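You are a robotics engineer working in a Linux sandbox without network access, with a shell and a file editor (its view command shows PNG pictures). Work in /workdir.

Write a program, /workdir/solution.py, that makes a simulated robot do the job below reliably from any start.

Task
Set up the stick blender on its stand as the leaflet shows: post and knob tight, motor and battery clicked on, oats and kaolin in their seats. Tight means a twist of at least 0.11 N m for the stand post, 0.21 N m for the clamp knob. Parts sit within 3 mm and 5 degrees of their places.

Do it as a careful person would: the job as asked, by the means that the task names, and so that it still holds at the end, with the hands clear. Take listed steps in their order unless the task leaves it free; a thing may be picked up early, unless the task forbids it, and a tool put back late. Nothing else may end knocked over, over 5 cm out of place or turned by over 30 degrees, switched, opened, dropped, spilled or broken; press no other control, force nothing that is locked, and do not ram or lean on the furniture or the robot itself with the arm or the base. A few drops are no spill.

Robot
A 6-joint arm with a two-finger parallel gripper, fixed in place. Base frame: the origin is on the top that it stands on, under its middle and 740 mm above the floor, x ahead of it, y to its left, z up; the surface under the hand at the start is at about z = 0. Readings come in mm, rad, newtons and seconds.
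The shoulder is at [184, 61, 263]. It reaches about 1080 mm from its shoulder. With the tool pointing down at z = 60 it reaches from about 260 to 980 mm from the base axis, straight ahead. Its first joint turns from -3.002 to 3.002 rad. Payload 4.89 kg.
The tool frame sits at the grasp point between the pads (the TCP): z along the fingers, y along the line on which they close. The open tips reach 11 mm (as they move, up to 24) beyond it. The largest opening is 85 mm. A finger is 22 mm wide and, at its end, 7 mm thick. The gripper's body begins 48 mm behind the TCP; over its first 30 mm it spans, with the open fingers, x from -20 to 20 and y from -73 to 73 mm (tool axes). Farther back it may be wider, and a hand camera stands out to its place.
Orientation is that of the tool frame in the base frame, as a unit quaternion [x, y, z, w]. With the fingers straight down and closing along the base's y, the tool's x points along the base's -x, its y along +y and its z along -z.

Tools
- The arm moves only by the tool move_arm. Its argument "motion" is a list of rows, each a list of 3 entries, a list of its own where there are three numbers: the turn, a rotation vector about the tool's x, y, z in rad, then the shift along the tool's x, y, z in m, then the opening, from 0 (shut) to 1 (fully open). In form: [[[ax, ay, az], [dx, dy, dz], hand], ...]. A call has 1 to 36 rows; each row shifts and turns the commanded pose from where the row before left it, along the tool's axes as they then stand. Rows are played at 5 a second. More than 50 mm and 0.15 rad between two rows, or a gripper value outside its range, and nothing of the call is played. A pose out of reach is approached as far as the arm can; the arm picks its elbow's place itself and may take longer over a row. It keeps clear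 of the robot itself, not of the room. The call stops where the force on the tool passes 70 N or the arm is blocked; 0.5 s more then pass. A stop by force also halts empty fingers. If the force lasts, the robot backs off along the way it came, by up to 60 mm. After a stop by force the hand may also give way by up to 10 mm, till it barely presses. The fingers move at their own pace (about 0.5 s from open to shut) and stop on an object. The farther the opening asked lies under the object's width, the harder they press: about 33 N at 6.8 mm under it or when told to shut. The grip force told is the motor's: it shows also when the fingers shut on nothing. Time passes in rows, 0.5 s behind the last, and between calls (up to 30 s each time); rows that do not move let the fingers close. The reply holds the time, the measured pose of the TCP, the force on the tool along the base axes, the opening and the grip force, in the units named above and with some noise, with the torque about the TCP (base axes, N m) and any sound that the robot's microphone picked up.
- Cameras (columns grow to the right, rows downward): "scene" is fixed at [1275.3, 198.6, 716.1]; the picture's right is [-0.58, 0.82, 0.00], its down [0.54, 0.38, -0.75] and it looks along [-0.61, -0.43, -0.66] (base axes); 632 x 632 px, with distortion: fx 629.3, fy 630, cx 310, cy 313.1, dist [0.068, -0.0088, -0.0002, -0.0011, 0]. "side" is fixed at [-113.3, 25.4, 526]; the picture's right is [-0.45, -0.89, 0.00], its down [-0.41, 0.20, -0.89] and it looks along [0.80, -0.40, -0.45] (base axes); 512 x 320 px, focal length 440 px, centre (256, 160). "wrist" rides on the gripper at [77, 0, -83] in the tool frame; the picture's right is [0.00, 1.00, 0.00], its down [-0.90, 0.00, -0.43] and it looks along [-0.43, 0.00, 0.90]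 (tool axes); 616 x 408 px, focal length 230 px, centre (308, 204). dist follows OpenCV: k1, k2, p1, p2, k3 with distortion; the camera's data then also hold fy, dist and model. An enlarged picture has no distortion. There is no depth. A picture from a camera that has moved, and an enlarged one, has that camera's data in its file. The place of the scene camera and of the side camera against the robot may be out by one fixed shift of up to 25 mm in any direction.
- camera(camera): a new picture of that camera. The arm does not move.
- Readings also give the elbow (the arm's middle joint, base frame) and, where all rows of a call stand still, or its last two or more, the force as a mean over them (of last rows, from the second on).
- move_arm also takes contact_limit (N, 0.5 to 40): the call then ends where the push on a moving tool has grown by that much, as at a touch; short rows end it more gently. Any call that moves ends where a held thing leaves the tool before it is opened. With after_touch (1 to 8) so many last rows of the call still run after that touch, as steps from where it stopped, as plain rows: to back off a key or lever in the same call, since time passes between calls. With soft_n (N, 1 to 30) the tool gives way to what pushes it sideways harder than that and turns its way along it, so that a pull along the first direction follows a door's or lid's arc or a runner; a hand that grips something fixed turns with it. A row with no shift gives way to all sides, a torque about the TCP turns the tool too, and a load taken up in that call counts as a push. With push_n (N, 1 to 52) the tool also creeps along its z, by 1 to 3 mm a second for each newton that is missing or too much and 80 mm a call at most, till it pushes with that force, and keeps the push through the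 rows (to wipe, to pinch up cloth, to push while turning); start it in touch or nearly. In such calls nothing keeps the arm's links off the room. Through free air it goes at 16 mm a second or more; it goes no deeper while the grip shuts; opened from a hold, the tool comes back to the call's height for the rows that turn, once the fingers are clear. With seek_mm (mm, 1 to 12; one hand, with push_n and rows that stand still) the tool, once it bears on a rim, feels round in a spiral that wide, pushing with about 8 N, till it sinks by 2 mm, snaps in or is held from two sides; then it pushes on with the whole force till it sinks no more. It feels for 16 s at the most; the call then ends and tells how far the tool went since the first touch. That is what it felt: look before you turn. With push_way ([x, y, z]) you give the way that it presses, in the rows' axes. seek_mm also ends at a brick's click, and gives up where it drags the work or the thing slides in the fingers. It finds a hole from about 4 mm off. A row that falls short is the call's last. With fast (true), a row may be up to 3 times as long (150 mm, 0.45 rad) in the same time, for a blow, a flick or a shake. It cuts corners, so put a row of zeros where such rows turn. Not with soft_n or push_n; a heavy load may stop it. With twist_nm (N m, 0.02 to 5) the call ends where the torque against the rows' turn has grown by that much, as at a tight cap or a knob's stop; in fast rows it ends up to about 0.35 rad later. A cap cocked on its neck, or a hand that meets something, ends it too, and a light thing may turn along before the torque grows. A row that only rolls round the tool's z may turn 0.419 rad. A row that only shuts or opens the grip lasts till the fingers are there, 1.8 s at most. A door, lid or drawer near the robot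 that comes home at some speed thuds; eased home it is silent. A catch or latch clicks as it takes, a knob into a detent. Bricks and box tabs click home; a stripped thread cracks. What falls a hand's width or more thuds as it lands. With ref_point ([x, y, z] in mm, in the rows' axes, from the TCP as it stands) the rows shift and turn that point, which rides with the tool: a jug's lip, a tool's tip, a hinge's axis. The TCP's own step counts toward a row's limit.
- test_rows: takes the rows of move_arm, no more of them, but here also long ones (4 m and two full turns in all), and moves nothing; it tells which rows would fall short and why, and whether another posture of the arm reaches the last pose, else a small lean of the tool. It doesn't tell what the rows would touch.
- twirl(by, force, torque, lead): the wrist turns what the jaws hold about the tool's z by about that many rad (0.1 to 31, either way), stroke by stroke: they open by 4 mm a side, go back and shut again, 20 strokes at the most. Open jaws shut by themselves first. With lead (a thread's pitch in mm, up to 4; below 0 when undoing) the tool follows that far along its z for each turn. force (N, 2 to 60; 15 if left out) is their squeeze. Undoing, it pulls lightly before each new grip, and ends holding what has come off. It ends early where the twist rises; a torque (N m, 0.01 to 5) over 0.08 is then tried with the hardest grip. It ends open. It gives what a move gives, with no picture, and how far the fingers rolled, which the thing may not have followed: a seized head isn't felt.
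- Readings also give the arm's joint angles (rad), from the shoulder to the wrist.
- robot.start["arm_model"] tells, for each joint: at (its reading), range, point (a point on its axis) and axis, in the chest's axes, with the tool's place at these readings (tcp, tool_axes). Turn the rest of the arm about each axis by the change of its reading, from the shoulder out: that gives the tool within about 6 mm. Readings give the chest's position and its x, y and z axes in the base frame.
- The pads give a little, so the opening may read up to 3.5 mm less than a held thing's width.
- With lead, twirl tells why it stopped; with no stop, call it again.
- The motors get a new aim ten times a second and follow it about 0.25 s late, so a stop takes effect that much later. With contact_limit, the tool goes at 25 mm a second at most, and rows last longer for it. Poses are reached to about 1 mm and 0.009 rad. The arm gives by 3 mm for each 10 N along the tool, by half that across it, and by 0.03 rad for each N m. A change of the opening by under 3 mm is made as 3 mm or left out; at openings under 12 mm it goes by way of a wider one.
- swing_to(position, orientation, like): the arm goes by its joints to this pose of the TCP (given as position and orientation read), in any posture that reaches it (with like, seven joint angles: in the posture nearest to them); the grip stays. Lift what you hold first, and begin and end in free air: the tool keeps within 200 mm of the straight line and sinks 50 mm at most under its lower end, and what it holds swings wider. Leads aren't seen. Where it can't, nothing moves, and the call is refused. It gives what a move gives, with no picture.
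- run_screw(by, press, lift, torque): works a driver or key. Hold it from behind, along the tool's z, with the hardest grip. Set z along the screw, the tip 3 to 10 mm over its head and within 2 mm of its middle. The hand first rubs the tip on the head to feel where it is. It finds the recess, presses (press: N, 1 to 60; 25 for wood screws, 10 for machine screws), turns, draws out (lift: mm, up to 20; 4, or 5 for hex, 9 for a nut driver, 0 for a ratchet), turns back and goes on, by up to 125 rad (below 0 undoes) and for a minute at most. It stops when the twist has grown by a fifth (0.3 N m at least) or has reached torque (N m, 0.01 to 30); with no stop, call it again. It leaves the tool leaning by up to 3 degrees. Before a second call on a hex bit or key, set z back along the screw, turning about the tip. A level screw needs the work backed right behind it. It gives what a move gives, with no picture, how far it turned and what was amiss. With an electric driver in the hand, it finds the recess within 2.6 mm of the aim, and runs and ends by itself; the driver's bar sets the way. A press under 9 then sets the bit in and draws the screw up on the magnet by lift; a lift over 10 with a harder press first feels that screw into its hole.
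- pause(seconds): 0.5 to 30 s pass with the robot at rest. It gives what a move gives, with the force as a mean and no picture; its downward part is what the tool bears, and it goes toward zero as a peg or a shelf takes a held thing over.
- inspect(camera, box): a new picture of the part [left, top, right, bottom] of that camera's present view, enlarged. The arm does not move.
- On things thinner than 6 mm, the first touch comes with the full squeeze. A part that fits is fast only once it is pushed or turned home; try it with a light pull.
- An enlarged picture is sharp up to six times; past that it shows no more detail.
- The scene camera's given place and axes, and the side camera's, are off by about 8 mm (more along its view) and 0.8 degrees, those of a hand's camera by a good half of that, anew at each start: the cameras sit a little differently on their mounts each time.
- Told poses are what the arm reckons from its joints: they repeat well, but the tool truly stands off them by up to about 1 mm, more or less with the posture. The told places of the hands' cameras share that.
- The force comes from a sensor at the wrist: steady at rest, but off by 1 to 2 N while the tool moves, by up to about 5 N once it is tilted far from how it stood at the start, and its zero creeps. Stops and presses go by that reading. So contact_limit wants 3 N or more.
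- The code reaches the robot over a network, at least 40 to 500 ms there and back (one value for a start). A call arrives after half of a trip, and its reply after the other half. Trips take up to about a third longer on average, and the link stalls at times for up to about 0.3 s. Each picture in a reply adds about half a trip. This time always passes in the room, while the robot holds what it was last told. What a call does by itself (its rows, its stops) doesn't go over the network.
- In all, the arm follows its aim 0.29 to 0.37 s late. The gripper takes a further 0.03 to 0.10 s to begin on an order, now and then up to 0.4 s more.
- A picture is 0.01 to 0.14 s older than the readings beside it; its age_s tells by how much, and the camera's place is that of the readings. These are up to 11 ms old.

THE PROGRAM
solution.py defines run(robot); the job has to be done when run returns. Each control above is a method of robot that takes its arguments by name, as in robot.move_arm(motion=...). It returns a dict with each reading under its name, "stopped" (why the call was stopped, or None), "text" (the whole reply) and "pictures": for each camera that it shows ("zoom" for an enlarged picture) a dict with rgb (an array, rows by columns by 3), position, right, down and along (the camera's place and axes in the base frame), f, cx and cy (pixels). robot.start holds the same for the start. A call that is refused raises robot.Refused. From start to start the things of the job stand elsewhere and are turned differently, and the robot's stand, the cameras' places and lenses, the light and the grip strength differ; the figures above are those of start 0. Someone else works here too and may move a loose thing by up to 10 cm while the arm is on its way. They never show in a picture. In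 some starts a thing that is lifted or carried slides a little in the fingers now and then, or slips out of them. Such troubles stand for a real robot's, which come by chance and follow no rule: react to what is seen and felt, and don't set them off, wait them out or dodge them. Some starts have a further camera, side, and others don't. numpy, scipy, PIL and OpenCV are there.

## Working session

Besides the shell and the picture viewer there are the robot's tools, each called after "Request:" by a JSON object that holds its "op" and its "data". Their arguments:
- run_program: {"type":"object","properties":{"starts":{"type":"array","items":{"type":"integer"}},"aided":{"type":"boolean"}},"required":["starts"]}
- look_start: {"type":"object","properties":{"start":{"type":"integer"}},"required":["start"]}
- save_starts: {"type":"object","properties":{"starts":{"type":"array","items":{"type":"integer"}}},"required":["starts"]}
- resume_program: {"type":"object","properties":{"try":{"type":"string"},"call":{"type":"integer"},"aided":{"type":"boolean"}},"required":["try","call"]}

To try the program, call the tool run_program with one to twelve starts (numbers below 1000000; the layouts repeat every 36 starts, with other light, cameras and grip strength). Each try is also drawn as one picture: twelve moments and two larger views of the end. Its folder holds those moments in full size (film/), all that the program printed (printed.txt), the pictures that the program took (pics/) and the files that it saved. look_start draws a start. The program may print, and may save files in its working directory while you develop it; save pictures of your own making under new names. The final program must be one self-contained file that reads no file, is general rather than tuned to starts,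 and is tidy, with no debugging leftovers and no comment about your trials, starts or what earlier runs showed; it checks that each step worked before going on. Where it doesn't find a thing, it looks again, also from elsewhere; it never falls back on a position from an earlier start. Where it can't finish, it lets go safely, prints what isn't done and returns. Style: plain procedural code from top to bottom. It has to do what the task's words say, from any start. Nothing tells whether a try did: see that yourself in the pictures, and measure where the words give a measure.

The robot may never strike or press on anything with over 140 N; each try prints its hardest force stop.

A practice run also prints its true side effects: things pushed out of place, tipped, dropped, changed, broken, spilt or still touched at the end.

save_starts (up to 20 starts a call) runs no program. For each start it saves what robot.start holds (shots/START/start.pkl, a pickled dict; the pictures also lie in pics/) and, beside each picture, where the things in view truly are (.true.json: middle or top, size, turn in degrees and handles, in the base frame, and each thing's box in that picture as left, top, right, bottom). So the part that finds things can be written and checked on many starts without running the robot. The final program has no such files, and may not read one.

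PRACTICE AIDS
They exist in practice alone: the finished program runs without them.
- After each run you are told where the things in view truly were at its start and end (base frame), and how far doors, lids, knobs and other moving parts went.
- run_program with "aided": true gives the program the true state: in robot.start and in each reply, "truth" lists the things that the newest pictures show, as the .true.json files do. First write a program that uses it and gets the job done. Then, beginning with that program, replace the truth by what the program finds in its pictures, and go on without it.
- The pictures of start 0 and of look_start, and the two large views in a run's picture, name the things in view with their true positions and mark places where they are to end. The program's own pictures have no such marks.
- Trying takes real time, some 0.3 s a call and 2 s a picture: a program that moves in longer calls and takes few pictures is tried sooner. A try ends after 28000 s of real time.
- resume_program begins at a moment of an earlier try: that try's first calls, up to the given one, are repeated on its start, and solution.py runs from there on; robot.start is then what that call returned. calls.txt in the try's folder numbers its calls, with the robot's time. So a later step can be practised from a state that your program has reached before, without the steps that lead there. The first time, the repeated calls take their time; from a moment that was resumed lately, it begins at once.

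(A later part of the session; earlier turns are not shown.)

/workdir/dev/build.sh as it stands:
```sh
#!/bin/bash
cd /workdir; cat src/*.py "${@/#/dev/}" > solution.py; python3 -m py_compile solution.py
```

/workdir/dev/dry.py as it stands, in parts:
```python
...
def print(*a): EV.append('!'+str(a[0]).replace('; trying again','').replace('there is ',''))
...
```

```bash
cd /workdir; cat dev/z_dev.py; cat dev/fin.py; cat dev/ev.sh dev/lg.sh
```

```text
# ---------------------------------------------------------------- DEV ONLY
import time, pickle, traceback
np.set_printoptions(precision=2, suppress=True, linewidth=170)
SH={'stand post':'post','blender motor':'motor','stand blender shaft':'shaft','splash lid':'lid','holder arm':'holder','oats dose jar':'oats','kaolin dose jar':'kaolin','clamp knob':'knob','battery pack':'battery','blending jug':'jug','blender stand base':'base'}
LOG=[]
def log(*a):
    s=' '.join(('%.2f'%x if isinstance(x,float) else str(x)) for x in a)
    with open('log.txt','a') as f: f.write('%6.1f %s\n'%(state['reply']['time_s'] if 'reply' in state else 0,s))
def tpose(t):
    n=SH[t['name']]; T=pose((*t['centre'][:2],0),(0,0,np.radians(t['yaw'])))
    if n=='post' and t['tilt']>45: return T@spin(-np.pi/2*(t['centre'][2]>15))@lying('post')@pose((0,0,-4))
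    if n=='motor' and t['tilt']>45: return T@pose((0,0,23),(0,np.pi/2,0))@pose((0,0,-58))@spin(np.pi)
    if n=='holder': return T@pose((0,-37.25,0))
    if n=='jug': return T@pose((4.5,0,0))
    return T
def rep(tag):
    r=state['reply']
    extra=[l for l in r['text'].split('\n') if not l.startswith(('time_s','position','orientation','force:','torque','grip_w','gripper_f','joint a','elbow','chest','joints allow'))]
    mf=[l[12:] for l in extra if l.startswith('mean force')]; extra=[l[:110] for l in extra if not l.startswith(('mean force','stopped'))]
    log(tag,np.array(r['position']),'F',mf[0] if mf else r['force'],'T',r['torque'],'w',r['grip_width'],(r['stopped'] or '')[:75],' | '.join(extra))
def draw(name,v,T,U,who):
    im=v['rgb'][:,:,::-1].copy()
    for P,c in((T,(0,0,255)),(U,(0,255,0))):
        for u in pixels(v,carry(P,visible_lines(name,P,v)[0])): cv2.circle(im,(int(u[0]*8),int(u[1]*8)),6,c,-1,cv2.LINE_AA,3)
    state['nfit']=state.get('nfit',0)+1
    cv2.imwrite('f%03d_%s_%s.jpg'%(state['nfit'],name,who),im)
def dev_wrap():
    g=globals()
    import sys
    ti=g['take_in']
    def take_in_(reply):
        r=ti(reply); fr=sys._getframe(1); names=[]
        while fr and len(names)<4:
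            if fr.f_code.co_name not in('follow','run','take_in_'): names.append(fr.f_code.co_name)
            fr=fr.f_back
        rep('<'.join(names[:2])); return r
    g['take_in']=take_in_
    ft=g['fit']
    def fit_(name,T,views,*a,**k):
        t=time.process_time(); U,share=ft(name,T,views,*a,**k)
        who=sys._getframe(1).f_code.co_name; state['fits']=state.get('fits',[])[-40:]+[(U,share)]
        if who!='base_edges' and not state.get('quiet'):
            log('  fit',who,name,'share',float(share),'at',U[:3,3],'moved',U[:3,3]-T[:3,3],'turn',np.degrees(turn_of(U@inverse(T))))
            if name!='leaflet': draw(name,views[0],T,U,who)
        return U,share
    g['fit']=fit_
    cf=g['confirm']
    def confirm_(name,T):
        state['quiet']=True; sure,U=cf(name,T); state['quiet']=False
        log('  confirm',name,'up' if upright(T) else 'lying','sure',float(sure),'at',carry(U,[(0,0,MIDDLES.get(name,0))])[0],'yaw %.0f'%np.degrees(heading(U)),'from',carry(T,[(0,0,MIDDLES.get(name,0))])[0],'share/col',state.get('lastshare'),state.get('lastcol'))
        draw(name,state['lastview'],T,U,'confirm'); return sure,U
    g['confirm']=confirm_
    cs=g['colour_score']
    def colour_score_(name,T,view):
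        c=cs(name,T,view); state['lastcol']='%.2f'%c; state['lastview']=view; state['lastshare']='%.2f'%max([sh for U,sh in state['fits'][-40:] if U is T]+[0]); return c
    g['colour_score']=colour_score_
    pc=g['plan_carry']
    def plan_carry_(name,*a,**k):
        t=time.process_time(); p=pc(name,*a,**k)
        if p is None: log('  plan',name,None,time.process_time()-t)
        else:
            A=state['poses'][name]@p[0]; B=p[1]@p[0]
            log('  plan',name,'pick',A[:3,3],A[:3,2],'place',B[:3,3],B[:3,2],time.process_time()-t)
        return p
    g['plan_carry']=plan_carry_
class Spy:
    def __init__(s,r): s.r=r; s.start=r.start; s.Refused=r.Refused; s.T={}; s.L={}; s.note(r.start)
    def note(s,reply):
        for t in reply.get('truth') or []:
            n=SH.get(t['name'],t['name']); v=np.array([*t['centre'],t.get('yaw',0),t.get('tilt',0)],float); o=s.T.get(n)
            held=state.get('held') and state['held'][0]==n
            if o is not None and not held and (np.abs(v[:3]-s.L[n][:3]).max()>=3 or abs(v[4]-s.L[n][4])>=3): log('TRUTH',n,s.L[n],'->',v); s.L[n]=v
            if o is None or held: s.L[n]=v
            s.T[n]=v
        state['truth']=s.T
        return reply
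    def __getattr__(s,k):
        f=getattr(s.r,k)
        return lambda *a,**kw: s.note(f(*a,**kw))
_run=run
def run(robot):
    dev_wrap(); g=globals()
    for fn in ('lower','sits','follow_base','stand_stays','at_seat','push_home','put_down_anyhow','inspect_step','search_for','find_buttons','recover','set_down','press','do_step','tighten'):
        def w(f,fn):
            def h(*a,**k):
                if fn in('search_for','recover','set_down','do_step','push_home','put_down_anyhow'): log('##',fn,*[x for x in a if isinstance(x,str)])
                if fn=='follow_base': B0=state['poses']['base']
                r=f(*a,**k)
                if fn=='lower': log('HIGH',state['held'][0],float(height_over(a[0])))
                if fn=='at_seat' or fn=='stand_stays' and not r: log('##',fn,a[0],r)
                if fn=='press': log('PRESSED',a,k,held_pose()[:3,3],r)
                if fn=='sits': off=inverse(seat_of(a[0]))@state['poses'][a[0]]; log('SITS',a[0],r,off[:3,3],np.degrees(turn_of(off)),'pose',state['poses'][a[0]][:3,3],'truth',state.get('truth',{}).get(a[0]))
                if fn=='tighten': log('TIGHT',a[0],r,'truth',state.get('truth',{}).get('post'),state.get('truth',{}).get('holder'))
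                if fn=='inspect_step' and a[0]=='knob': log('AFTERKNOB',[(n,(inverse(seat_of(n))@state['poses'][n])[:2,3]) for n in('holder','shaft')])
                if fn=='follow_base' and B0 is not state['poses']['base']: log('BASE moved',state['poses']['base'][:3,3],np.degrees(heading(state['poses']['base'])))
                if fn=='find_buttons': log('BUTTONS',float(np.degrees(heading(state['poses']['motor']))),state.get('truth',{}).get('motor'))
                return r
            return h
        g[fn]=w(g[fn],fn)
    lk=g['look']; VS=[]
    def look_(*a,**k):
        import sys
        v=lk(*a,**k); w={k:x for k,x in v.items() if k not in('lab','rgb')}
        w.update(jpg=cv2.imencode('.jpg',v['rgb'],[1,96,cv2.IMWRITE_JPEG_SAMPLING_FACTOR,cv2.IMWRITE_JPEG_SAMPLING_FACTOR_444])[1].tobytes(),t=state['reply']['time_s'],who=sys._getframe(1).f_code.co_name,poses=dict(state['poses']),truth=dict(state.get('truth',{})))
        with open('views.pkl','ab') as f: pickle.dump(w,f)
        return v
    g['look']=look_
    st=g['settle']
    def settle_(T,*a):
        st(T,*a); e=inverse(T)@state['tool']; a=inverse(T)@state['aim']; log('SETTLE left',e[:3,3],turn_of(e)*1000,'aim',a[:3,3],turn_of(a)*1000)
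    g['settle']=settle_
    import builtins
    def print_(*a): log('PRINT',*a); builtins.print(*a)
    g['print']=print_
    try: _run(Spy(robot))
    except Exception: log(traceback.format_exc()); builtins.print(traceback.format_exc()[-600:])
    log('cpu',time.process_time()); dev_save()
def dev_begin(robot):
    dev_wrap()
    state.update(robot=robot,poses={},fixtures=[],leaflets=[],clutter=[],held=None,unknown=True,seat=np.zeros(6),told_shift=np.zeros(3),opening=85.)
    take_in(robot.start); state['aim']=state['tool']
def dev_save(name='state.pkl'):
    pickle.dump({k:v for k,v in state.items() if k not in('robot','reply','lastview','fits')},open(name,'wb'))
# fin.py RUN... : end offsets from the dev log's last truth
exec(open('/workdir/dev/rv.py').read())
import sys
for run in sys.argv[1:]:
    st=pickle.load(open(f'/workdir/runs/{run}/state.pkl','rb')); tr=st['truth']; b=tr['base']; B=pose((*b[:2],0),(0,0,np.radians(b[3]))); out=[]
    for n in st['done']:
        t=tr[n]; want={'jug':(-57.6-4.5,-25),'holder':(-57.6,-25+37.25)}.get(n,STEPS[n][0]); o=carry(inverse(B),[t[:3]])[0][:2]-want
        out.append('%s %.1f,%.1f'%(n[:3],*o)+(' y%d'%((t[3]-b[3]+180)%360-180) if n in('jug','holder','motor') else '')+(' t%d'%t[4] if t[4] else ''))
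    print(run,' | '.join(out))
#!/bin/bash
# ev.sh rundir [pattern]
grep -E "${2:-##|TIGHT|AFTERK|HIGH|PRESSED|SITS|BASE|BUTTONS|PRINT|TRUTH|cpu|stopped in.*(limit|left|blocked)}" /workdir/runs/$1/log.txt | sed -E 's/ +/ /g; s/\[ /[/g; s/ \]/]/g' | cut -c1-${3:-190}
#!/bin/bash
# lg.sh RUN t0 t1 [width] [exclude]
awk -v a=$2 -v b=$3 '$1+0>=a && $1+0<=b' /workdir/runs/$1/log.txt | grep -vE "${5:-SETTLE|plan .* None}" | sed -E 's/ +/ /g; s/\[ /[/g; s/ \]/]/g; s/ T \[[^]]*\]//; s/the commanded pose is now//' | cut -c1-${4:-170}
```

```bash
cd /workdir; dev/build.sh z_dev.py; wc -l solution.py; df -h /workdir | tail -1; nproc; free -g | head -2
```

```text
2270 solution.py
/dev/vda        252G  6.4G   75G   8% /
2
               total        used        free      shared  buff/cache   available
Mem:               3           0           3           0           0           3
```

Request:
{"op": "run_program", "data": {"starts": [180,181,182,183,184,185,186,187,188,189], "aided": true}}

```text
start 180: the program ran to its end; ended at 1324 s after 528 calls; force stops 0; side effects: none; picture: runs/029_start180/film.png
truly, at the start (base frame, mm): blender stand base middle [708.0, -347.0, 15.0], turned -176.0 degrees; blending jug middle [942.0, -369.0, 60.0], turned 103.0 degrees; stand blender shaft middle [866.0, -158.0, 90.0], turned 146.0 degrees; splash lid middle [479.0, -415.0, 17.0], turned 180.0 degrees; holder arm middle [630.0, -75.0, 7.0], turned -70.0 degrees; oats dose jar middle [374.0, -543.0, 28.0], turned 74.0 degrees; kaolin dose jar middle [314.0, -317.0, 28.0], turned 174.0 degrees; stand post middle [481.0, -297.0, 16.0], turned 18.0 degrees; clamp knob middle [742.0, -171.0, 11.0], turned -163.0 degrees; blender motor middle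 [1025.0, -155.0, 23.0], turned 136.0 degrees; battery pack middle [390.0, -265.0, 22.0], turned -178.0 degrees; letter n block middle [255.0, -248.0, 12.0], turned -90.0 degrees; letter a block middle [255.0, -183.0, 12.0], turned 180.0 degrees; letter l block middle [200.0, -248.0, 12.0], turned 0.0 degrees; letter t block middle [200.0, -183.0, 12.0], turned 180.0 degrees; lock wedge middle [145.0, -293.0, 11.0], turned 180.0 degrees
truly, at the end (base frame, mm): blender stand base middle [708.0, -347.0, 15.0], turned -176.0 degrees; blending jug middle [769.0, -318.0, 76.0], turned -176.0 degrees; stand blender shaft middle [763.0, -318.0, 110.0], turned 121.0 degrees; splash lid middle [764.0, -318.0, 147.0], turned -161.0 degrees; holder arm middle [766.0, -354.0, 171.0], turned -176.0 degrees; oats dose jar middle [625.0, -316.0, 44.0], turned -176.0 degrees; kaolin dose jar middle [631.0, -398.0, 44.0], turned 178.0 degrees; stand post middle [769.0, -402.0, 104.0], turned 79.0 degrees; clamp knob middle [769.0, -402.0, 189.0], turned 142.0 degrees; blender motor middle [763.0, -318.0, 244.0], turned -176.0 degrees; battery pack middle [763.0, -318.0, 313.0], turned 157.0 degrees
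truly, parts that move: light switch rocker turns from -7 (shut) to 7 (open) degrees: 7 at the start, 7 to 7 on the way, 7 at the end
The blender is set up.

start 181: the program ran to its end; ended at 463 s after 165 calls; force stops 0; side effects: none; picture: runs/029_start181/film.png
truly, at the start (base frame, mm): blender stand base middle [805.0, -249.0, 15.0], turned 95.0 degrees; blending jug middle [1025.0, -381.0, 60.0], turned -83.0 degrees; stand blender shaft middle [950.0, -218.0, 90.0], turned 180.0 degrees; splash lid middle [551.0, -420.0, 17.0], turned 175.0 degrees; holder arm middle [617.0, -92.0, 7.0], turned -93.0 degrees; oats dose jar middle [466.0, -188.0, 28.0], turned -130.0 degrees; kaolin dose jar middle [367.0, -296.0, 28.0], turned 111.0 degrees; stand post middle [522.0, -310.0, 13.0], turned -30.0 degrees; clamp knob middle [360.0, -170.0, 11.0], turned 138.0 degrees; blender motor middle [961.0, -147.0, 23.0], turned 168.0 degrees; battery pack middle [647.0, -304.0, 22.0], turned -13.0 degrees
truly, at the end (base frame, mm): blender stand base middle [805.0, -248.0, 15.0], turned 95.0 degrees; blending jug middle [1059.0, -465.0, 60.0], turned -86.0 degrees; stand blender shaft middle [950.0, -218.0, 90.0], turned 180.0 degrees; splash lid middle [551.0, -420.0, 17.0], turned 175.0 degrees; holder arm middle [617.0, -92.0, 7.0], turned -93.0 degrees; oats dose jar middle [466.0, -188.0, 28.0], turned -130.0 degrees; kaolin dose jar middle [367.0, -296.0, 28.0], turned 111.0 degrees; stand post middle [750.0, -311.0, 104.0], turned 110.0 degrees; clamp knob middle [360.0, -170.0, 11.0], turned 138.0 degrees; blender motor middle [961.0, -147.0, 23.0], turned 168.0 degrees; battery pack middle [647.0, -304.0, 22.0], turned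 -13.0 degrees
truly, parts that move: light switch rocker turns from -7 (shut) to 7 (open) degrees: 7 at the start, 7 to 7 on the way, 7 at the end
there is no way to take the jug; trying again
there is no way to take the jug; trying again
there is no way to take the jug; trying again
there is no way to take the jug; trying again
there is no way to take the jug; trying again
there is no way to take the jug; trying again
there is no way to take the jug; trying again
there is no way to take the jug; trying again
Stopped: the jug could not be put on
Not done: jug, shaft, lid, holder, knob, motor, battery, oats, kaolin

start 182: the program ran to its end; ended at 1491 s after 578 calls; force stops 0; side effects: none; picture: runs/029_start182/film.png
truly, at the start (base frame, mm): blender stand base middle [600.0, -336.0, 15.0], turned 177.0 degrees; blending jug middle [850.0, -335.0, 60.0], turned 168.0 degrees; stand blender shaft middle [686.0, -104.0, 90.0], turned 143.0 degrees; splash lid middle [377.0, -411.0, 17.0], turned 178.0 degrees; holder arm middle [348.0, -221.0, 7.0], turned 95.0 degrees; oats dose jar middle [164.0, -363.0, 28.0], turned 73.0 degrees; kaolin dose jar middle [536.0, -78.0, 28.0], turned 101.0 degrees; stand post middle [374.0, -144.0, 13.0], turned 154.0 degrees; clamp knob middle [565.0, -184.0, 11.0], turned -49.0 degrees; blender motor middle [922.0, -86.0, 23.0], turned 30.0 degrees; battery pack middle [379.0, -302.0, 22.0], turned 59.0 degrees
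truly, at the end (base frame, mm): blender stand base middle [600.0, -336.0, 15.0], turned 177.0 degrees; blending jug middle [664.0, -313.0, 76.0], turned 177.0 degrees; stand blender shaft middle [659.0, -313.0, 110.0], turned 125.0 degrees; splash lid middle [660.0, -314.0, 147.0], turned -156.0 degrees; holder arm middle [657.0, -351.0, 171.0], turned 177.0 degrees; oats dose jar middle [521.0, -297.0, 44.0], turned -5.0 degrees; kaolin dose jar middle [516.0, -378.0, 44.0], turned 69.0 degrees; stand post middle [654.0, -399.0, 104.0], turned -93.0 degrees; clamp knob middle [654.0, -399.0, 189.0], turned -112.0 degrees; blender motor middle [659.0, -313.0, 244.0], turned 177.0 degrees; battery pack middle [659.0, -313.0, 313.0], turned 82.0 degrees
The blender is set up.

start 183: the program ran to its end; ended at 1460 s after 572 calls; force stops 0; side effects: none; picture: runs/029_start183/film.png
truly, at the start (base frame, mm): blender stand base middle [700.0, -349.0, 15.0], turned 174.0 degrees; blending jug middle [950.0, -357.0, 60.0], turned -142.0 degrees; stand blender shaft middle [916.0, -179.0, 90.0], turned 161.0 degrees; splash lid middle [474.0, -407.0, 17.0], turned 178.0 degrees; holder arm middle [464.0, -294.0, 7.0], turned 101.0 degrees; oats dose jar middle [357.0, -471.0, 28.0], turned 24.0 degrees; kaolin dose jar middle [319.0, -260.0, 28.0], turned -102.0 degrees; stand post middle [561.0, -203.0, 13.0], turned -169.0 degrees; clamp knob middle [791.0, -135.0, 11.0], turned 60.0 degrees; blender motor middle [929.0, -56.0, 23.0], turned -3.0 degrees; battery pack middle [700.0, -159.0, 22.0], turned -91.0 degrees; letter n block middle [255.0, -248.0, 12.0], turned -90.0 degrees; letter a block middle [255.0, -183.0, 12.0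], turned 180.0 degrees; letter l block middle [200.0, -248.0, 12.0], turned 0.0 degrees; letter t block middle [200.0, -183.0, 12.0], turned 180.0 degrees; blender stand leaflet middle [705.0, -592.0, 133.0], turned 180.0 degrees
truly, at the end (base frame, mm): blender stand base middle [700.0, -349.0, 15.0], turned 174.0 degrees; blending jug middle [766.0, -332.0, 76.0], turned 174.0 degrees; stand blender shaft middle [761.0, -331.0, 110.0], turned 139.0 degrees; splash lid middle [761.0, -331.0, 147.0], turned -159.0 degrees; holder arm middle [756.0, -368.0, 171.0], turned 173.0 degrees; oats dose jar middle [623.0, -305.0, 44.0], turned -178.0 degrees; kaolin dose jar middle [615.0, -385.0, 44.0], turned -108.0 degrees; stand post middle [751.0, -415.0, 104.0], turned -36.0 degrees; clamp knob middle [751.0, -415.0, 189.0], turned -22.0 degrees; blender motor middle [761.0, -331.0, 244.0], turned 174.0 degrees; battery pack middle [761.0, -331.0, 313.0], turned -97.0 degrees
The blender is set up.

start 184: the program ran to its end; ended at 1577 s after 653 calls; force stops 0; side effects: none; picture: runs/029_start184/film.png
truly, at the start (base frame, mm): blender stand base middle [633.0, -282.0, 15.0], turned -93.0 degrees; blending jug middle [859.0, -326.0, 60.0], turned -164.0 degrees; stand blender shaft middle [807.0, -128.0, 90.0], turned -157.0 degrees; splash lid middle [417.0, -412.0, 17.0], turned -178.0 degrees; holder arm middle [454.0, -304.0, 7.0], turned 94.0 degrees; oats dose jar middle [280.0, -288.0, 28.0], turned 37.0 degrees; kaolin dose jar middle [452.0, -225.0, 28.0], turned 162.0 degrees; stand post middle [304.0, -464.0, 13.0], turned 145.0 degrees; clamp knob middle [523.0, -106.0, 11.0], turned -22.0 degrees; blender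 motor middle [947.0, -76.0, 23.0], turned -151.0 degrees; battery pack middle [385.0, 3.0, 22.0], turned -75.0 degrees; blender stand leaflet middle [663.0, -590.0, 133.0], turned -179.0 degrees; soap stamp leaflet middle [35.0, -517.0, 133.0], turned 180.0 degrees
truly, at the end (base frame, mm): blender stand base middle [633.0, -282.0, 15.0], turned -93.0 degrees; blending jug middle [611.0, -219.0, 76.0], turned -93.0 degrees; stand blender shaft middle [611.0, -225.0, 110.0], turned -177.0 degrees; splash lid middle [612.0, -225.0, 147.0], turned -154.0 degrees; holder arm middle [648.0, -226.0, 171.0], turned -92.0 degrees; oats dose jar middle [593.0, -362.0, 44.0], turned 19.0 degrees; kaolin dose jar middle [675.0, -365.0, 44.0], turned 159.0 degrees; stand post middle [696.0, -228.0, 104.0], turned 142.0 degrees; clamp knob middle [696.0, -228.0, 189.0], turned -20.0 degrees; blender motor middle [612.0, -225.0, 244.0], turned -95.0 degrees; battery pack middle [612.0, -225.0, 313.0], turned -110.0 degrees
truly, parts that move: light switch rocker turns from -7 (shut) to 7 (open) degrees: 7 at the start, 7 to 7 on the way, 7 at the end
the post has left the fingers; trying again
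the post has left the fingers; trying again
The blender is set up.

start 185: the program ran to its end; ended at 1401 s after 518 calls; force stops 0; side effects: none; picture: runs/029_start185/film.png
truly, at the start (base frame, mm): blender stand base middle [733.0, -187.0, 15.0], turned 104.0 degrees; blending jug middle [968.0, -269.0, 60.0], turned -66.0 degrees; stand blender shaft middle [903.0, -53.0, 90.0], turned 157.0 degrees; splash lid middle [530.0, -363.0, 17.0], turned 180.0 degrees; holder arm middle [483.0, -76.0, 7.0], turned 61.0 degrees; oats dose jar middle [428.0, -365.0, 28.0], turned -98.0 degrees; kaolin dose jar middle [461.0, -229.0, 28.0], turned 163.0 degrees; stand post middle [712.0, -393.0, 13.0], turned -159.0 degrees; clamp knob middle [557.0, -266.0, 11.0], turned -149.0 degrees; blender motor middle [1018.0, -55.0, 23.0], turned -158.0 degrees; battery pack middle [369.0, -194.0, 22.0], turned -80.0 degrees
truly, at the end (base frame, mm): blender stand base middle [732.0, -187.0, 15.0], turned 103.0 degrees; blending jug middle [772.0, -242.0, 76.0], turned 104.0 degrees; stand blender shaft middle [770.0, -236.0, 110.0], turned 141.0 degrees; splash lid middle [771.0, -236.0, 147.0], turned -166.0 degrees; holder arm middle [734.0, -246.0, 171.0], turned 104.0 degrees; oats dose jar middle [747.0, -100.0, 44.0], turned -99.0 degrees; kaolin dose jar middle [668.0, -119.0, 44.0], turned -169.0 degrees; stand post middle [687.0, -257.0, 104.0], turned -75.0 degrees; clamp knob middle [687.0, -257.0, 189.0], turned -134.0 degrees; blender motor middle [770.0, -236.0, 244.0], turned 103.0 degrees; battery pack middle [770.0, -236.0, 313.0], turned -22.0 degrees
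The blender is set up.

start 186: the program ran to its end; ended at 1387 s after 531 calls; force stops 0; side effects: none; picture: runs/029_start186/film.png
truly, at the start (base frame, mm): blender stand base middle [788.0, -305.0, 15.0], turned 92.0 degrees; blending jug middle [1023.0, -336.0, 60.0], turned -152.0 degrees; stand blender shaft middle [1017.0, -136.0, 90.0], turned 161.0 degrees; splash lid middle [619.0, -370.0, 17.0], turned 175.0 degrees; holder arm middle [603.0, -53.0, 7.0], turned 118.0 degrees; oats dose jar middle [470.0, -411.0, 28.0], turned -157.0 degrees; kaolin dose jar middle [590.0, -158.0, 28.0], turned -50.0 degrees; stand post middle [852.0, -27.0, 13.0], turned 29.0 degrees; clamp knob middle [718.0, -66.0, 11.0], turned -143.0 degrees; blender motor middle [891.0, -122.0, 23.0], turned 18.0 degrees; battery pack middle [457.0, -79.0, 22.0], turned -46.0 degrees; letter n block middle [355.0, -198.0, 12.0], turned -90.0 degrees; soap stamp leaflet middle [185.0, -467.0, 133.0], turned 180.0 degrees; letter l block middle [300.0, -198.0, 12.0], turned 0.0 degrees; lock wedge middle [245.0, -243.0, 11.0], turned 180.0 degrees; letter a block middle [355.0, -133.0, 12.0], turned 180.0 degrees
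truly, at the end (base frame, mm): blender stand base middle [788.0, -305.0, 15.0], turned 92.0 degrees; blending jug middle [815.0, -368.0, 76.0], turned 92.0 degrees; stand blender shaft middle [814.0, -363.0, 110.0], turned 148.0 degrees; splash lid middle [815.0, -364.0, 147.0], turned 177.0 degrees; holder arm middle [777.0, -363.0, 171.0], turned 91.0 degrees; oats dose jar middle [822.0, -224.0, 44.0], turned 160.0 degrees; kaolin dose jar middle [739.0, -227.0, 44.0], turned -48.0 degrees; stand post middle [729.0, -365.0, 104.0], turned 3.0 degrees; clamp knob middle [729.0, -365.0, 189.0], turned -158.0 degrees; blender motor middle [814.0, -363.0, 244.0], turned 92.0 degrees; battery pack middle [814.0, -363.0, 313.0], turned -164.0 degrees
truly, parts that move: light switch rocker turns from -7 (shut) to 7 (open) degrees: 7 at the start, 7 to 7 on the way, 7 at the end
The blender is set up.

start 187: the program ran to its end; ended at 1383 s after 560 calls; force stops 0; side effects: none; picture: runs/029_start187/film.png
truly, at the start (base frame, mm): blender stand base middle [811.0, -332.0, 15.0], turned -177.0 degrees; blending jug middle [1064.0, -353.0, 60.0], turned -33.0 degrees; stand blender shaft middle [954.0, -144.0, 90.0], turned 179.0 degrees; splash lid middle [580.0, -413.0, 17.0], turned 180.0 degrees; holder arm middle [608.0, -267.0, 7.0], turned 179.0 degrees; oats dose jar middle [458.0, -491.0, 28.0], turned -107.0 degrees; kaolin dose jar middle [485.0, -224.0, 28.0], turned 17.0 degrees; stand post middle [701.0, -129.0, 13.0], turned 26.0 degrees; clamp knob middle [649.0, -637.0, 11.0], turned 79.0 degrees; blender motor middle [767.0, -156.0, 23.0], turned 34.0 degrees; battery pack middle [497.0, -141.0, 22.0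], turned -57.0 degrees; letter a block middle [355.0, -183.0, 12.0], turned 180.0 degrees; letter t block middle [300.0, -183.0, 12.0], turned 180.0 degrees; letter n block middle [355.0, -248.0, 12.0], turned -90.0 degrees; letter l block middle [300.0, -248.0, 12.0], turned 0.0 degrees
truly, at the end (base frame, mm): blender stand base middle [811.0, -332.0, 15.0], turned -177.0 degrees; blending jug middle [872.0, -304.0, 76.0], turned -176.0 degrees; stand blender shaft middle [866.0, -304.0, 110.0], turned 169.0 degrees; splash lid middle [866.0, -304.0, 147.0], turned -161.0 degrees; holder arm middle [869.0, -341.0, 171.0], turned -177.0 degrees; oats dose jar middle [728.0, -300.0, 44.0], turned 2.0 degrees; kaolin dose jar middle [733.0, -381.0, 44.0], turned -10.0 degrees; stand post middle [871.0, -389.0, 104.0], turned -101.0 degrees; clamp knob middle [871.0, -389.0, 189.0], turned 113.0 degrees; blender motor middle [866.0, -304.0, 244.0], turned -175.0 degrees; battery pack middle [866.0, -304.0, 313.0], turned 6.0 degrees
The blender is set up.

start 188: the program ran to its end; ended at 1437 s after 565 calls; force stops 0; side effects: none; picture: runs/029_start188/film.png
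truly, at the start (base frame, mm): blender stand base middle [747.0, -268.0, 15.0], turned 180.0 degrees; blending jug middle [992.0, -262.0, 60.0], turned -171.0 degrees; stand blender shaft middle [932.0, -88.0, 90.0], turned 176.0 degrees; splash lid middle [555.0, -363.0, 17.0], turned -177.0 degrees; holder arm middle [486.0, -90.0, 7.0], turned 85.0 degrees; oats dose jar middle [445.0, -471.0, 28.0], turned -125.0 degrees; kaolin dose jar middle [493.0, -254.0, 28.0], turned -74.0 degrees; stand post middle [802.0, -98.0, 13.0], turned 148.0 degrees; clamp knob middle [771.0, -387.0, 11.0], turned -2.0 degrees; blender motor middle [1052.0, -81.0, 23.0], turned -47.0 degrees; battery pack middle [659.0, -111.0, 22.0], turned 167.0 degrees; soap stamp leaflet middle [135.0, -467.0, 133.0], turned 180.0 degrees; lock wedge middle [195.0, -243.0, 11.0], turned 180.0 degrees; letter n block middle [305.0, -198.0, 12.0], turned -90.0 degrees; letter l block middle [250.0, -198.0, 12.0], turned 0.0 degrees
truly, at the end (base frame, mm): blender stand base middle [747.0, -268.0, 15.0], turned 180.0 degrees; blending jug middle [811.0, -243.0, 76.0], turned 180.0 degrees; stand blender shaft middle [806.0, -243.0, 110.0], turned 161.0 degrees; splash lid middle [806.0, -243.0, 147.0], turned -146.0 degrees; holder arm middle [805.0, -281.0, 171.0], turned 180.0 degrees; oats dose jar middle [667.0, -232.0, 44.0], turned -95.0 degrees; kaolin dose jar middle [666.0, -314.0, 44.0], turned -89.0 degrees; stand post middle [805.0, -329.0, 104.0], turned -104.0 degrees; clamp knob middle [805.0, -329.0, 189.0], turned 179.0 degrees; blender motor middle [806.0, -243.0, 244.0], turned -180.0 degrees; battery pack middle [806.0, -243.0, 313.0], turned 166.0 degrees
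truly, parts that move: light switch rocker turns from -7 (shut) to 7 (open) degrees: 7 at the start, 7 to 7 on the way, 7 at the end
The blender is set up.

start 189: the program ran to its end; ended at 1638 s after 622 calls; force stops 0; side effects: none; picture: runs/029_start189/film.png
truly, at the start (base frame, mm): blender stand base middle [638.0, -251.0, 15.0], turned 4.0 degrees; blending jug middle [866.0, -323.0, 60.0], turned 71.0 degrees; stand blender shaft middle [856.0, -168.0, 90.0], turned -178.0 degrees; splash lid middle [430.0, -363.0, 17.0], turned 180.0 degrees; holder arm middle [405.0, -235.0, 7.0], turned 96.0 degrees; oats dose jar middle [325.0, -465.0, 28.0], turned -85.0 degrees; kaolin dose jar middle [345.0, -139.0, 28.0], turned 99.0 degrees; stand post middle [241.0, -313.0, 13.0], turned -74.0 degrees; clamp knob middle [491.0, -87.0, 11.0], turned -130.0 degrees; blender motor middle [731.0, -59.0, 23.0], turned 152.0 degrees; battery pack middle [598.0, -111.0, 22.0], turned 115.0 degrees; letter a block middle [205.0, -133.0, 12.0], turned 180.0 degrees; letter n block middle [205.0, -198.0, 12.0], turned -90.0 degrees; letter t block middle [150.0, -133.0, 12.0], turned 180.0 degrees; letter l block middle [150.0, -198.0, 12.0], turned 0.0 degrees
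truly, at the end (base frame, mm): blender stand base middle [637.0, -250.0, 15.0], turned 4.0 degrees; blending jug middle [578.0, -279.0, 76.0], turned 3.0 degrees; stand blender shaft middle [584.0, -279.0, 110.0], turned 156.0 degrees; splash lid middle [584.0, -279.0, 147.0], turned -147.0 degrees; holder arm middle [580.0, -242.0, 171.0], turned 5.0 degrees; oats dose jar middle [687.0, -40.0, 28.0], turned -116.0 degrees; kaolin dose jar middle [345.0, -139.0, 28.0], turned 99.0 degrees; stand post middle [576.0, -194.0, 104.0], turned 35.0 degrees; clamp knob middle [576.0, -194.0, 189.0], turned 175.0 degrees; blender motor middle [584.0, -279.0, 244.0], turned 2.0 degrees; battery pack middle [584.0, -279.0, 313.0], turned 133.0 degrees
truly, parts that move: light switch rocker turns from -7 (shut) to 7 (open) degrees: 7 at the start, 7 to 7 on the way, 7 at the end
the oats does not go down to its seat; trying again
the oats does not go down to its seat; trying again
the oats does not go down to its seat; trying again
the oats does not go down to its seat; trying again
the oats does not go down to its seat; trying again
the oats does not go down to its seat; trying again
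the oats does not go down to its seat; trying again
Stopped: the oats could not be put on
Not done: oats, kaolin
```

```bash
cd /workdir; dev/ev.sh 029_start189 "##|HIGH|PRESSED|SITS|BASE|PRINT|TRUTH" 170 | awk '$1>1150' | head -50
```

```text
1177.7 TRUTH shaft [587. -278. 110. 157. 0.] -> [584. -279. 110. 157. 1.]
1181.8 HIGH motor 2.69
1186.5 PRESSED (12, 10) {} [582.71 -280.11 187.79] False
1189.5 PRESSED (22, 10) {} [582.94 -280.27 186.39] True
1191.5 PRESSED (22, 4) {} [582.94 -280.27 186.29] False
1193.7 PRESSED (2, 6) {} [582.52 -280.22 186.79] False
1203.2 SITS motor False [-0.81 2.04 0.34] [0.02 -0.08 -0.] pose [583.9 -278.65 186.34] truth [584. -279. 244. 4. 0.]
1209.8 SITS motor False [-0.95 2.17 0.15] [0.08 0. 0.] pose [584.02 -278.51 186.15] truth [584. -279. 244. 4. 0.]
1220.1 SITS motor False [-0.92 2.08 0.16] [0.03 -0.01 0.] pose [583.93 -278.54 186.16] truth [584. -279. 244. 4. 0.]
1220.1 SITS motor True [-0.92 2.08 0.16] [0.03 -0.01 0.] pose [583.93 -278.54 186.16] truth [584. -279. 244. 4. 0.]
1220.1 ## do_step battery
1280.7 HIGH battery 6.61
1283.7 PRESSED (12, 10) {} [583.02 -278.96 294.71] False
1286.8 PRESSED (22, 10) {} [583.76 -278.85 288.01] True
1288.7 PRESSED (22, 4) {} [583.66 -278.95 285.71] False
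1290.9 PRESSED (2, 6) {} [583.09 -279.09 285.91] False
1300.3 SITS battery True [1.45 0.96 1.24] [0.08 -0.09 15.] pose [583.3 -278.54 291.74] truth [584. -279. 313. 133. 0.]
1300.3 SITS battery True [1.45 0.96 1.24] [0.08 -0.09 15.] pose [583.3 -278.54 291.74] truth [584. -279. 313. 133. 0.]
1300.3 ## do_step oats
1355.5 HIGH oats 7.28
1359.1 PRESSED (8,) {} [720.34 -281.33 23.17] False
1361.8 PRESSED (8,) {'soft_n': 2} [720.24 -281.23 23.07] False
1371.3 PRESSED (8,) {'seek_mm': 3} [716.69 -277.17 19.71] False
1373.0 PRINT the oats does not go down to its seat; trying again
1373.0 ## recover oats
1396.9 HIGH oats 7.06
1400.7 PRESSED (8,) {} [720.82 -281.52 22.95] False
1403.3 PRESSED (8,) {'soft_n': 2} [720.8 -281.45 22.84] False
1412.4 PRESSED (8,) {'seek_mm': 3} [716.6 -276.79 19.66] False
1414.0 PRINT the oats does not go down to its seat; trying again
1414.0 ## recover oats
1435.1 HIGH oats 6.78
1438.8 PRESSED (8,) {} [720.76 -281.07 22.79] False
1441.5 PRESSED (8,) {'soft_n': 2} [720.43 -280.84 22.57] False
1449.3 PRESSED (8,) {'seek_mm': 3} [717.47 -276.75 19.8] False
1450.9 PRINT the oats does not go down to its seat; trying again
1450.9 ## recover oats
1474.8 HIGH oats 7.39
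1478.5 PRESSED (8,) {} [720.29 -280.97 23.21] False
1481.1 PRESSED (8,) {'soft_n': 2} [719.92 -280.52 22.98] False
1489.7 PRESSED (8,) {'seek_mm': 3} [715.97 -276.06 20.09] False
1491.3 PRINT the oats does not go down to its seat; trying again
1491.3 ## recover oats
1515.4 HIGH oats 7.21
1519.1 PRESSED (8,) {} [720.45 -280.88 23.21] False
1521.8 PRESSED (8,) {'soft_n': 2} [719.85 -280.48 22.79] False
1530.6 PRESSED (8,) {'seek_mm': 3} [717.24 -274.91 20.37] False
1532.3 PRINT the oats does not go down to its seat; trying again
1532.3 ## recover oats
1556.3 HIGH oats 7.07
```

```bash
cd /workdir; dev/ev.sh 029_start181 "##|HIGH|SITS|BASE|PRINT|TRUTH|confirm jug|plan jug" 170 | head -40
```

```text
 109.0 confirm jug up sure 2.25 at [1023.96 -387.15 60.] yaw -83 from [1024. -389. 60.] share/col 0.71 0.68
 159.5 ## do_step post
 159.5 plan jug pick [979.52 -411.28 113.62] [0.32 -0.39 -0.86] place [798.61 -27.01 113.62] [0.42 0.27 -0.86] 0.21
 174.8 TRUTH jug [1025. -381. 60. -83. 0.] -> [1059. -465. 60. -86. 0.]
 178.9 ## search_for jug
 191.3 confirm jug up sure 1.83 at [1057.51 -471.06 60.] yaw -87 from [1059.96 -468.15 60.] share/col 0.55 1.04
 191.3 plan jug None 0.01
 191.3 plan jug None 0.01
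 191.3 plan jug None 0.01
 191.3 plan jug None 0.01
 191.3 plan jug None 0.01
 191.3 plan jug None 0.01
 191.3 plan jug None 0.01
 191.3 plan jug None 0.01
 191.3 plan jug None 0.01
 191.3 plan jug None 0.01
 191.3 plan jug None 0.01
 191.3 plan jug None 0.01
 191.3 PRINT there is no way to take the jug; trying again
 191.3 ## recover post
 231.8 ## set_down
 249.7 HIGH post -0.29
 301.4 HIGH post 2.64
 310.8 TRUTH post [751. -311. 108. 110. 0.] -> [750. -311. 104. -86. 0.]
 435.6 SITS post True [0.59 0.68 -0.3] [-0.08 0.3 -165.] pose [748.94 -312.05 15.7] truth [750. -311. 104. 110. 0.]
 435.6 SITS post True [0.59 0.68 -0.3] [-0.08 0.3 -165.] pose [748.94 -312.05 15.7] truth [750. -311. 104. 110. 0.]
 435.6 ## do_step jug
 435.6 plan jug None 0.25
 435.6 plan jug None 0.01
 435.6 plan jug None 0.01
 435.6 plan jug None 0.01
 435.6 plan jug None 0.01
 435.6 plan jug None 0.01
 435.6 plan jug None 0.01
 435.6 plan jug None 0.01
 435.6 plan jug None 0.01
 435.6 plan jug None 0.01
 435.6 plan jug None 0.01
 435.6 plan jug None 0.01
 435.6 plan jug None 0.01
```

```bash
cd /workdir; dev/lg.sh 029_start189 1300 1400 200 | cut -c1-200 | head -70
```

```text
1300.3 travel<go_to_see [516.9 -375.2 472.8] F [0.16, 0.32, 1.29] w 85.20 
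1300.3 fit on_table base share 0.50 at [636.79 -249.7 0.] moved [-0.91 1.09 0.] turn [0. 0. -0.27]
1300.3 fit measure battery share 0.79 at [583.3 -278.54 291.74] moved [0. 0.31 1.24] turn [0.1 -0.07 -0.]
1300.3 SITS battery True [1.45 0.96 1.24] [0.08 -0.09 15.] pose [583.3 -278.54 291.74] truth [584. -279. 313. 133. 0.]
1300.3 SITS battery True [1.45 0.96 1.24] [0.08 -0.09 15.] pose [583.3 -278.54 291.74] truth [584. -279. 313. 133. 0.]
1300.3 ## do_step oats
1300.3 plan oats pick [325.99 -464.03 38.46] [-0.5 -0.29 -0.82] place [721.5 -282.71 54.46] [-0.32 0.48 -0.82] 1.16
1306.7 set_opening<approach [516.9 -375.2 472.7] F [0.51, 0.32, 0.93] w 63.30 
1312.6 travel<approach [363.1 -440.1 99.8] F [-1.02, 1.0, 0.4] w 63.30 
1312.6 fit on_table oats share 0.75 at [324.75 -464.85 0.] moved [0.25 0.04 0.] turn [0. 0. 0.]
1314.6 move<approach [363.1 -440.1 99.8] F [-1.3, 1.4, 0.3] w 63.30 
1317.6 move<approach [341.3 -452.6 64.6] F [-0.98, 0.75, 1.23] w 63.30 
1317.6 fit on_table oats share 0.72 at [324.67 -464.65 0.] moved [-0.08 0.2 0.] turn [0. 0. 0.]
1319.9 move<settle [341.3 -452.5 64.6] F [-0.8, 0.79, 1.29] w 63.30 
1321.3 move<settle [342.2 -454.2 64.7] F [-1.72, 1.02, 0.22] w 63.30 
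1322.8 move<settle [342.1 -455.2 64.5] F [-1.55, 1.11, 0.2] w 63.30 
1324.2 move<settle [341.4 -454.3 64.5] F [-1.57, 1.29, 0.22] w 63.30 
1327.1 move<grasp [325.7 -463.8 37.8] F [-1.24, 1.17, 1.2] w 63.30 
1328.4 set_opening<grasp [325.8 -463.8 37.8] F [-1.22, 1.21, 1.51] w 56.10 
1330.1 set_opening<grasp [325.8 -463.7 38.] F [-1.33, 1.25, 1.8] w 47.70 
1332.9 move<lift [325.8 -463.6 78.6] F [-1.38, 0.94, -0.58] w 47.70 
1332.9 fit in_hand oats share 0.67 at [323.98 -464.62 40.29] moved [-0.12 -0.07 -0.16] turn [0. -0. -0.]
1332.9 fit in_hand oats share 0.74 at [319.49 -466.89 41.73] moved [-4.6 -2.34 1.29] turn [-2.83 4.92 0.02]
1339.9 travel<<genexpr> [721.7 -283.9 105.1] F [-0.34, -0.56, -0.51] w 47.70 
1339.9 fit in_hand oats share 0.70 at [720.21 -281.26 67.76] moved [-0.02 0.03 0.09] turn [0. -0. -0.]
1339.9 fit in_hand oats share 0.71 at [722.63 -284.94 67.06] moved [2.39 -3.65 -0.61] turn [-4.04 -2.7 -0.]
1339.9 fit on_table base share 0.57 at [637.29 -250.1 0.] moved [-0.42 0.68 0.] turn [0. 0. -0.1]
1344.2 move<lower [721.7 -283.9 105.1] F [-0.3, -0.7, 0.3] w 47.70 
1347.3 move<lower [721.9 -284.1 62.3] F [-1.3, 0.2, 1.2] w 47.70 
1348.8 move<settle [722. -284.2 62.5] F [-1.28, 0.2, 1.02] w 47.70 
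1350.3 move<settle [722.8 -283.8 63.] F [-0.89, 0.13, 0.75] w 47.70 
1351.8 move<settle [721.9 -284.4 62.8] F [-0.94, -0.21, 0.17] w 47.70 
1353.4 move<settle [721.8 -284.2 63.8] F [-0.79, -0.11, 0.12] w 47.70 
1355.5 move<lower [721.7 -284. 60.3] F [-0.7, 0.0, 1.8] w 47.70 stopped in row 7: the force on the tool changed by as much as was asked; th 
1355.5 fit in_hand oats share 0.70 at [720.07 -281.25 23.36] moved [-0.04 0.05 0.08] turn [0. 0. -0.]
1355.5 fit in_hand oats share 0.72 at [722.25 -284.53 22.56] moved [2.15 -3.23 -0.72] turn [-3.56 -2.38 0.]
1355.5 HIGH oats 7.28
1359.1 press<h [721.9 -284. 60.2] F [-2.14, 1.22, 6.39] w 47.70 
1359.1 PRESSED (8,) {} [720.34 -281.33 23.17] False
1361.8 press<h [721.8 -283.9 60.1] F [-2.25, 1.02, 7.4] w 47.70 
1361.8 PRESSED (8,) {'soft_n': 2} [720.24 -281.23 23.07] False
1371.3 press<h [717.4 -280.6 56.7] F [-2.07, 1.52, 8.07] w 47.70 stopped in row 9: it sank and bears again, or is held from two sides; the c the tool went since the first touch: [-4.4, 3.3, -3.5]
1371.3 PRESSED (8,) {'seek_mm': 3} [716.69 -277.17 19.71] False
1373.0 move<put_on [722.1 -283.8 74.4] F [0.0, 0.3, -0.2] w 47.70 
1373.0 fit on_table base share 0.52 at [637.3 -250.12 0.] moved [-0.4 0.66 0.] turn [0. 0. -0.09]
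1373.0 PRINT the oats does not go down to its seat; trying again
1373.0 ## recover oats
1376.8 recover<h [722. -283.9 74.3] F [-0.04, 0.56, -0.35] w 47.70 
1376.8 fit in_hand oats share 0.69 at [720.21 -280.96 37.54] moved [-0.13 0.2 -0.09] turn [-0. -0. -0.]
1376.8 fit in_hand oats share 0.71 at [719.95 -280.44 37.64] moved [-0.39 0.72 0.01] turn [0.6 0.39 -0.]
1381.8 travel<<genexpr> [721.5 -284. 105.1] F [-0.43, -0.34, -0.29] w 47.70 
1381.8 fit in_hand oats share 0.69 at [720.05 -281.32 68.31] moved [0.03 -0.05 0.07] turn [0. -0. 0.]
1381.8 fit in_hand oats share 0.72 at [722.4 -284.89 67.64] moved [2.38 -3.61 -0.61] turn [-3.92 -2.61 0.]
1381.8 fit on_table base share 0.56 at [637.37 -250.29 0.] moved [-0.33 0.5 0.] turn [0. 0. -0.11]
1385.9 move<lower [721.5 -284. 105.1] F [-0.65, -0.35, 0.64] w 47.70 
1389.0 move<lower [722.2 -284.4 63.3] F [-0.8, 0.2, 0.5] w 47.70 
1390.5 move<settle [722.3 -284.4 63.2] F [-0.65, 0.45, 0.27] w 47.70 
1392.0 move<settle [722.3 -284.4 63.2] F [-0.63, 0.46, 0.27] w 47.70 
1393.4 move<settle [721.9 -283.6 63.1] F [-0.8, 0.1, 0.19] w 47.70 
1394.9 move<settle [722.3 -284.1 62.6] F [-0.62, 0.17, 0.58] w 47.70 
1396.9 move<lower [722.4 -284.3 60.1] F [-0.3, 0.4, 1.8] w 47.70 stopped in row 6: the force on the tool changed by as much as was asked; th 
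1396.9 fit in_hand oats share 0.69 at [720.65 -281.26 23.03] moved [-0.04 0.06 0.] turn [-0. 0. 0.]
1396.9 fit in_hand oats share 0.71 at [720.37 -280.68 23.22] moved [-0.32 0.64 0.19] turn [0.62 0.4 -0.]
1396.9 HIGH oats 7.06
```

```bash
cd /workdir/runs/029_start189; python3 - <<'E'
import glob,cv2,numpy as np
fs=sorted(glob.glob('f*_oats_in_hand.jpg'))[:4]; print(fs)
ims=[cv2.imread(f) for f in fs]
cv2.imwrite('/tmp/m.png',np.vstack([np.hstack(ims[:2]),np.hstack(ims[2:4])]))
E
```

```text
['f149_oats_in_hand.jpg', 'f150_oats_in_hand.jpg', 'f151_oats_in_hand.jpg', 'f152_oats_in_hand.jpg']
```

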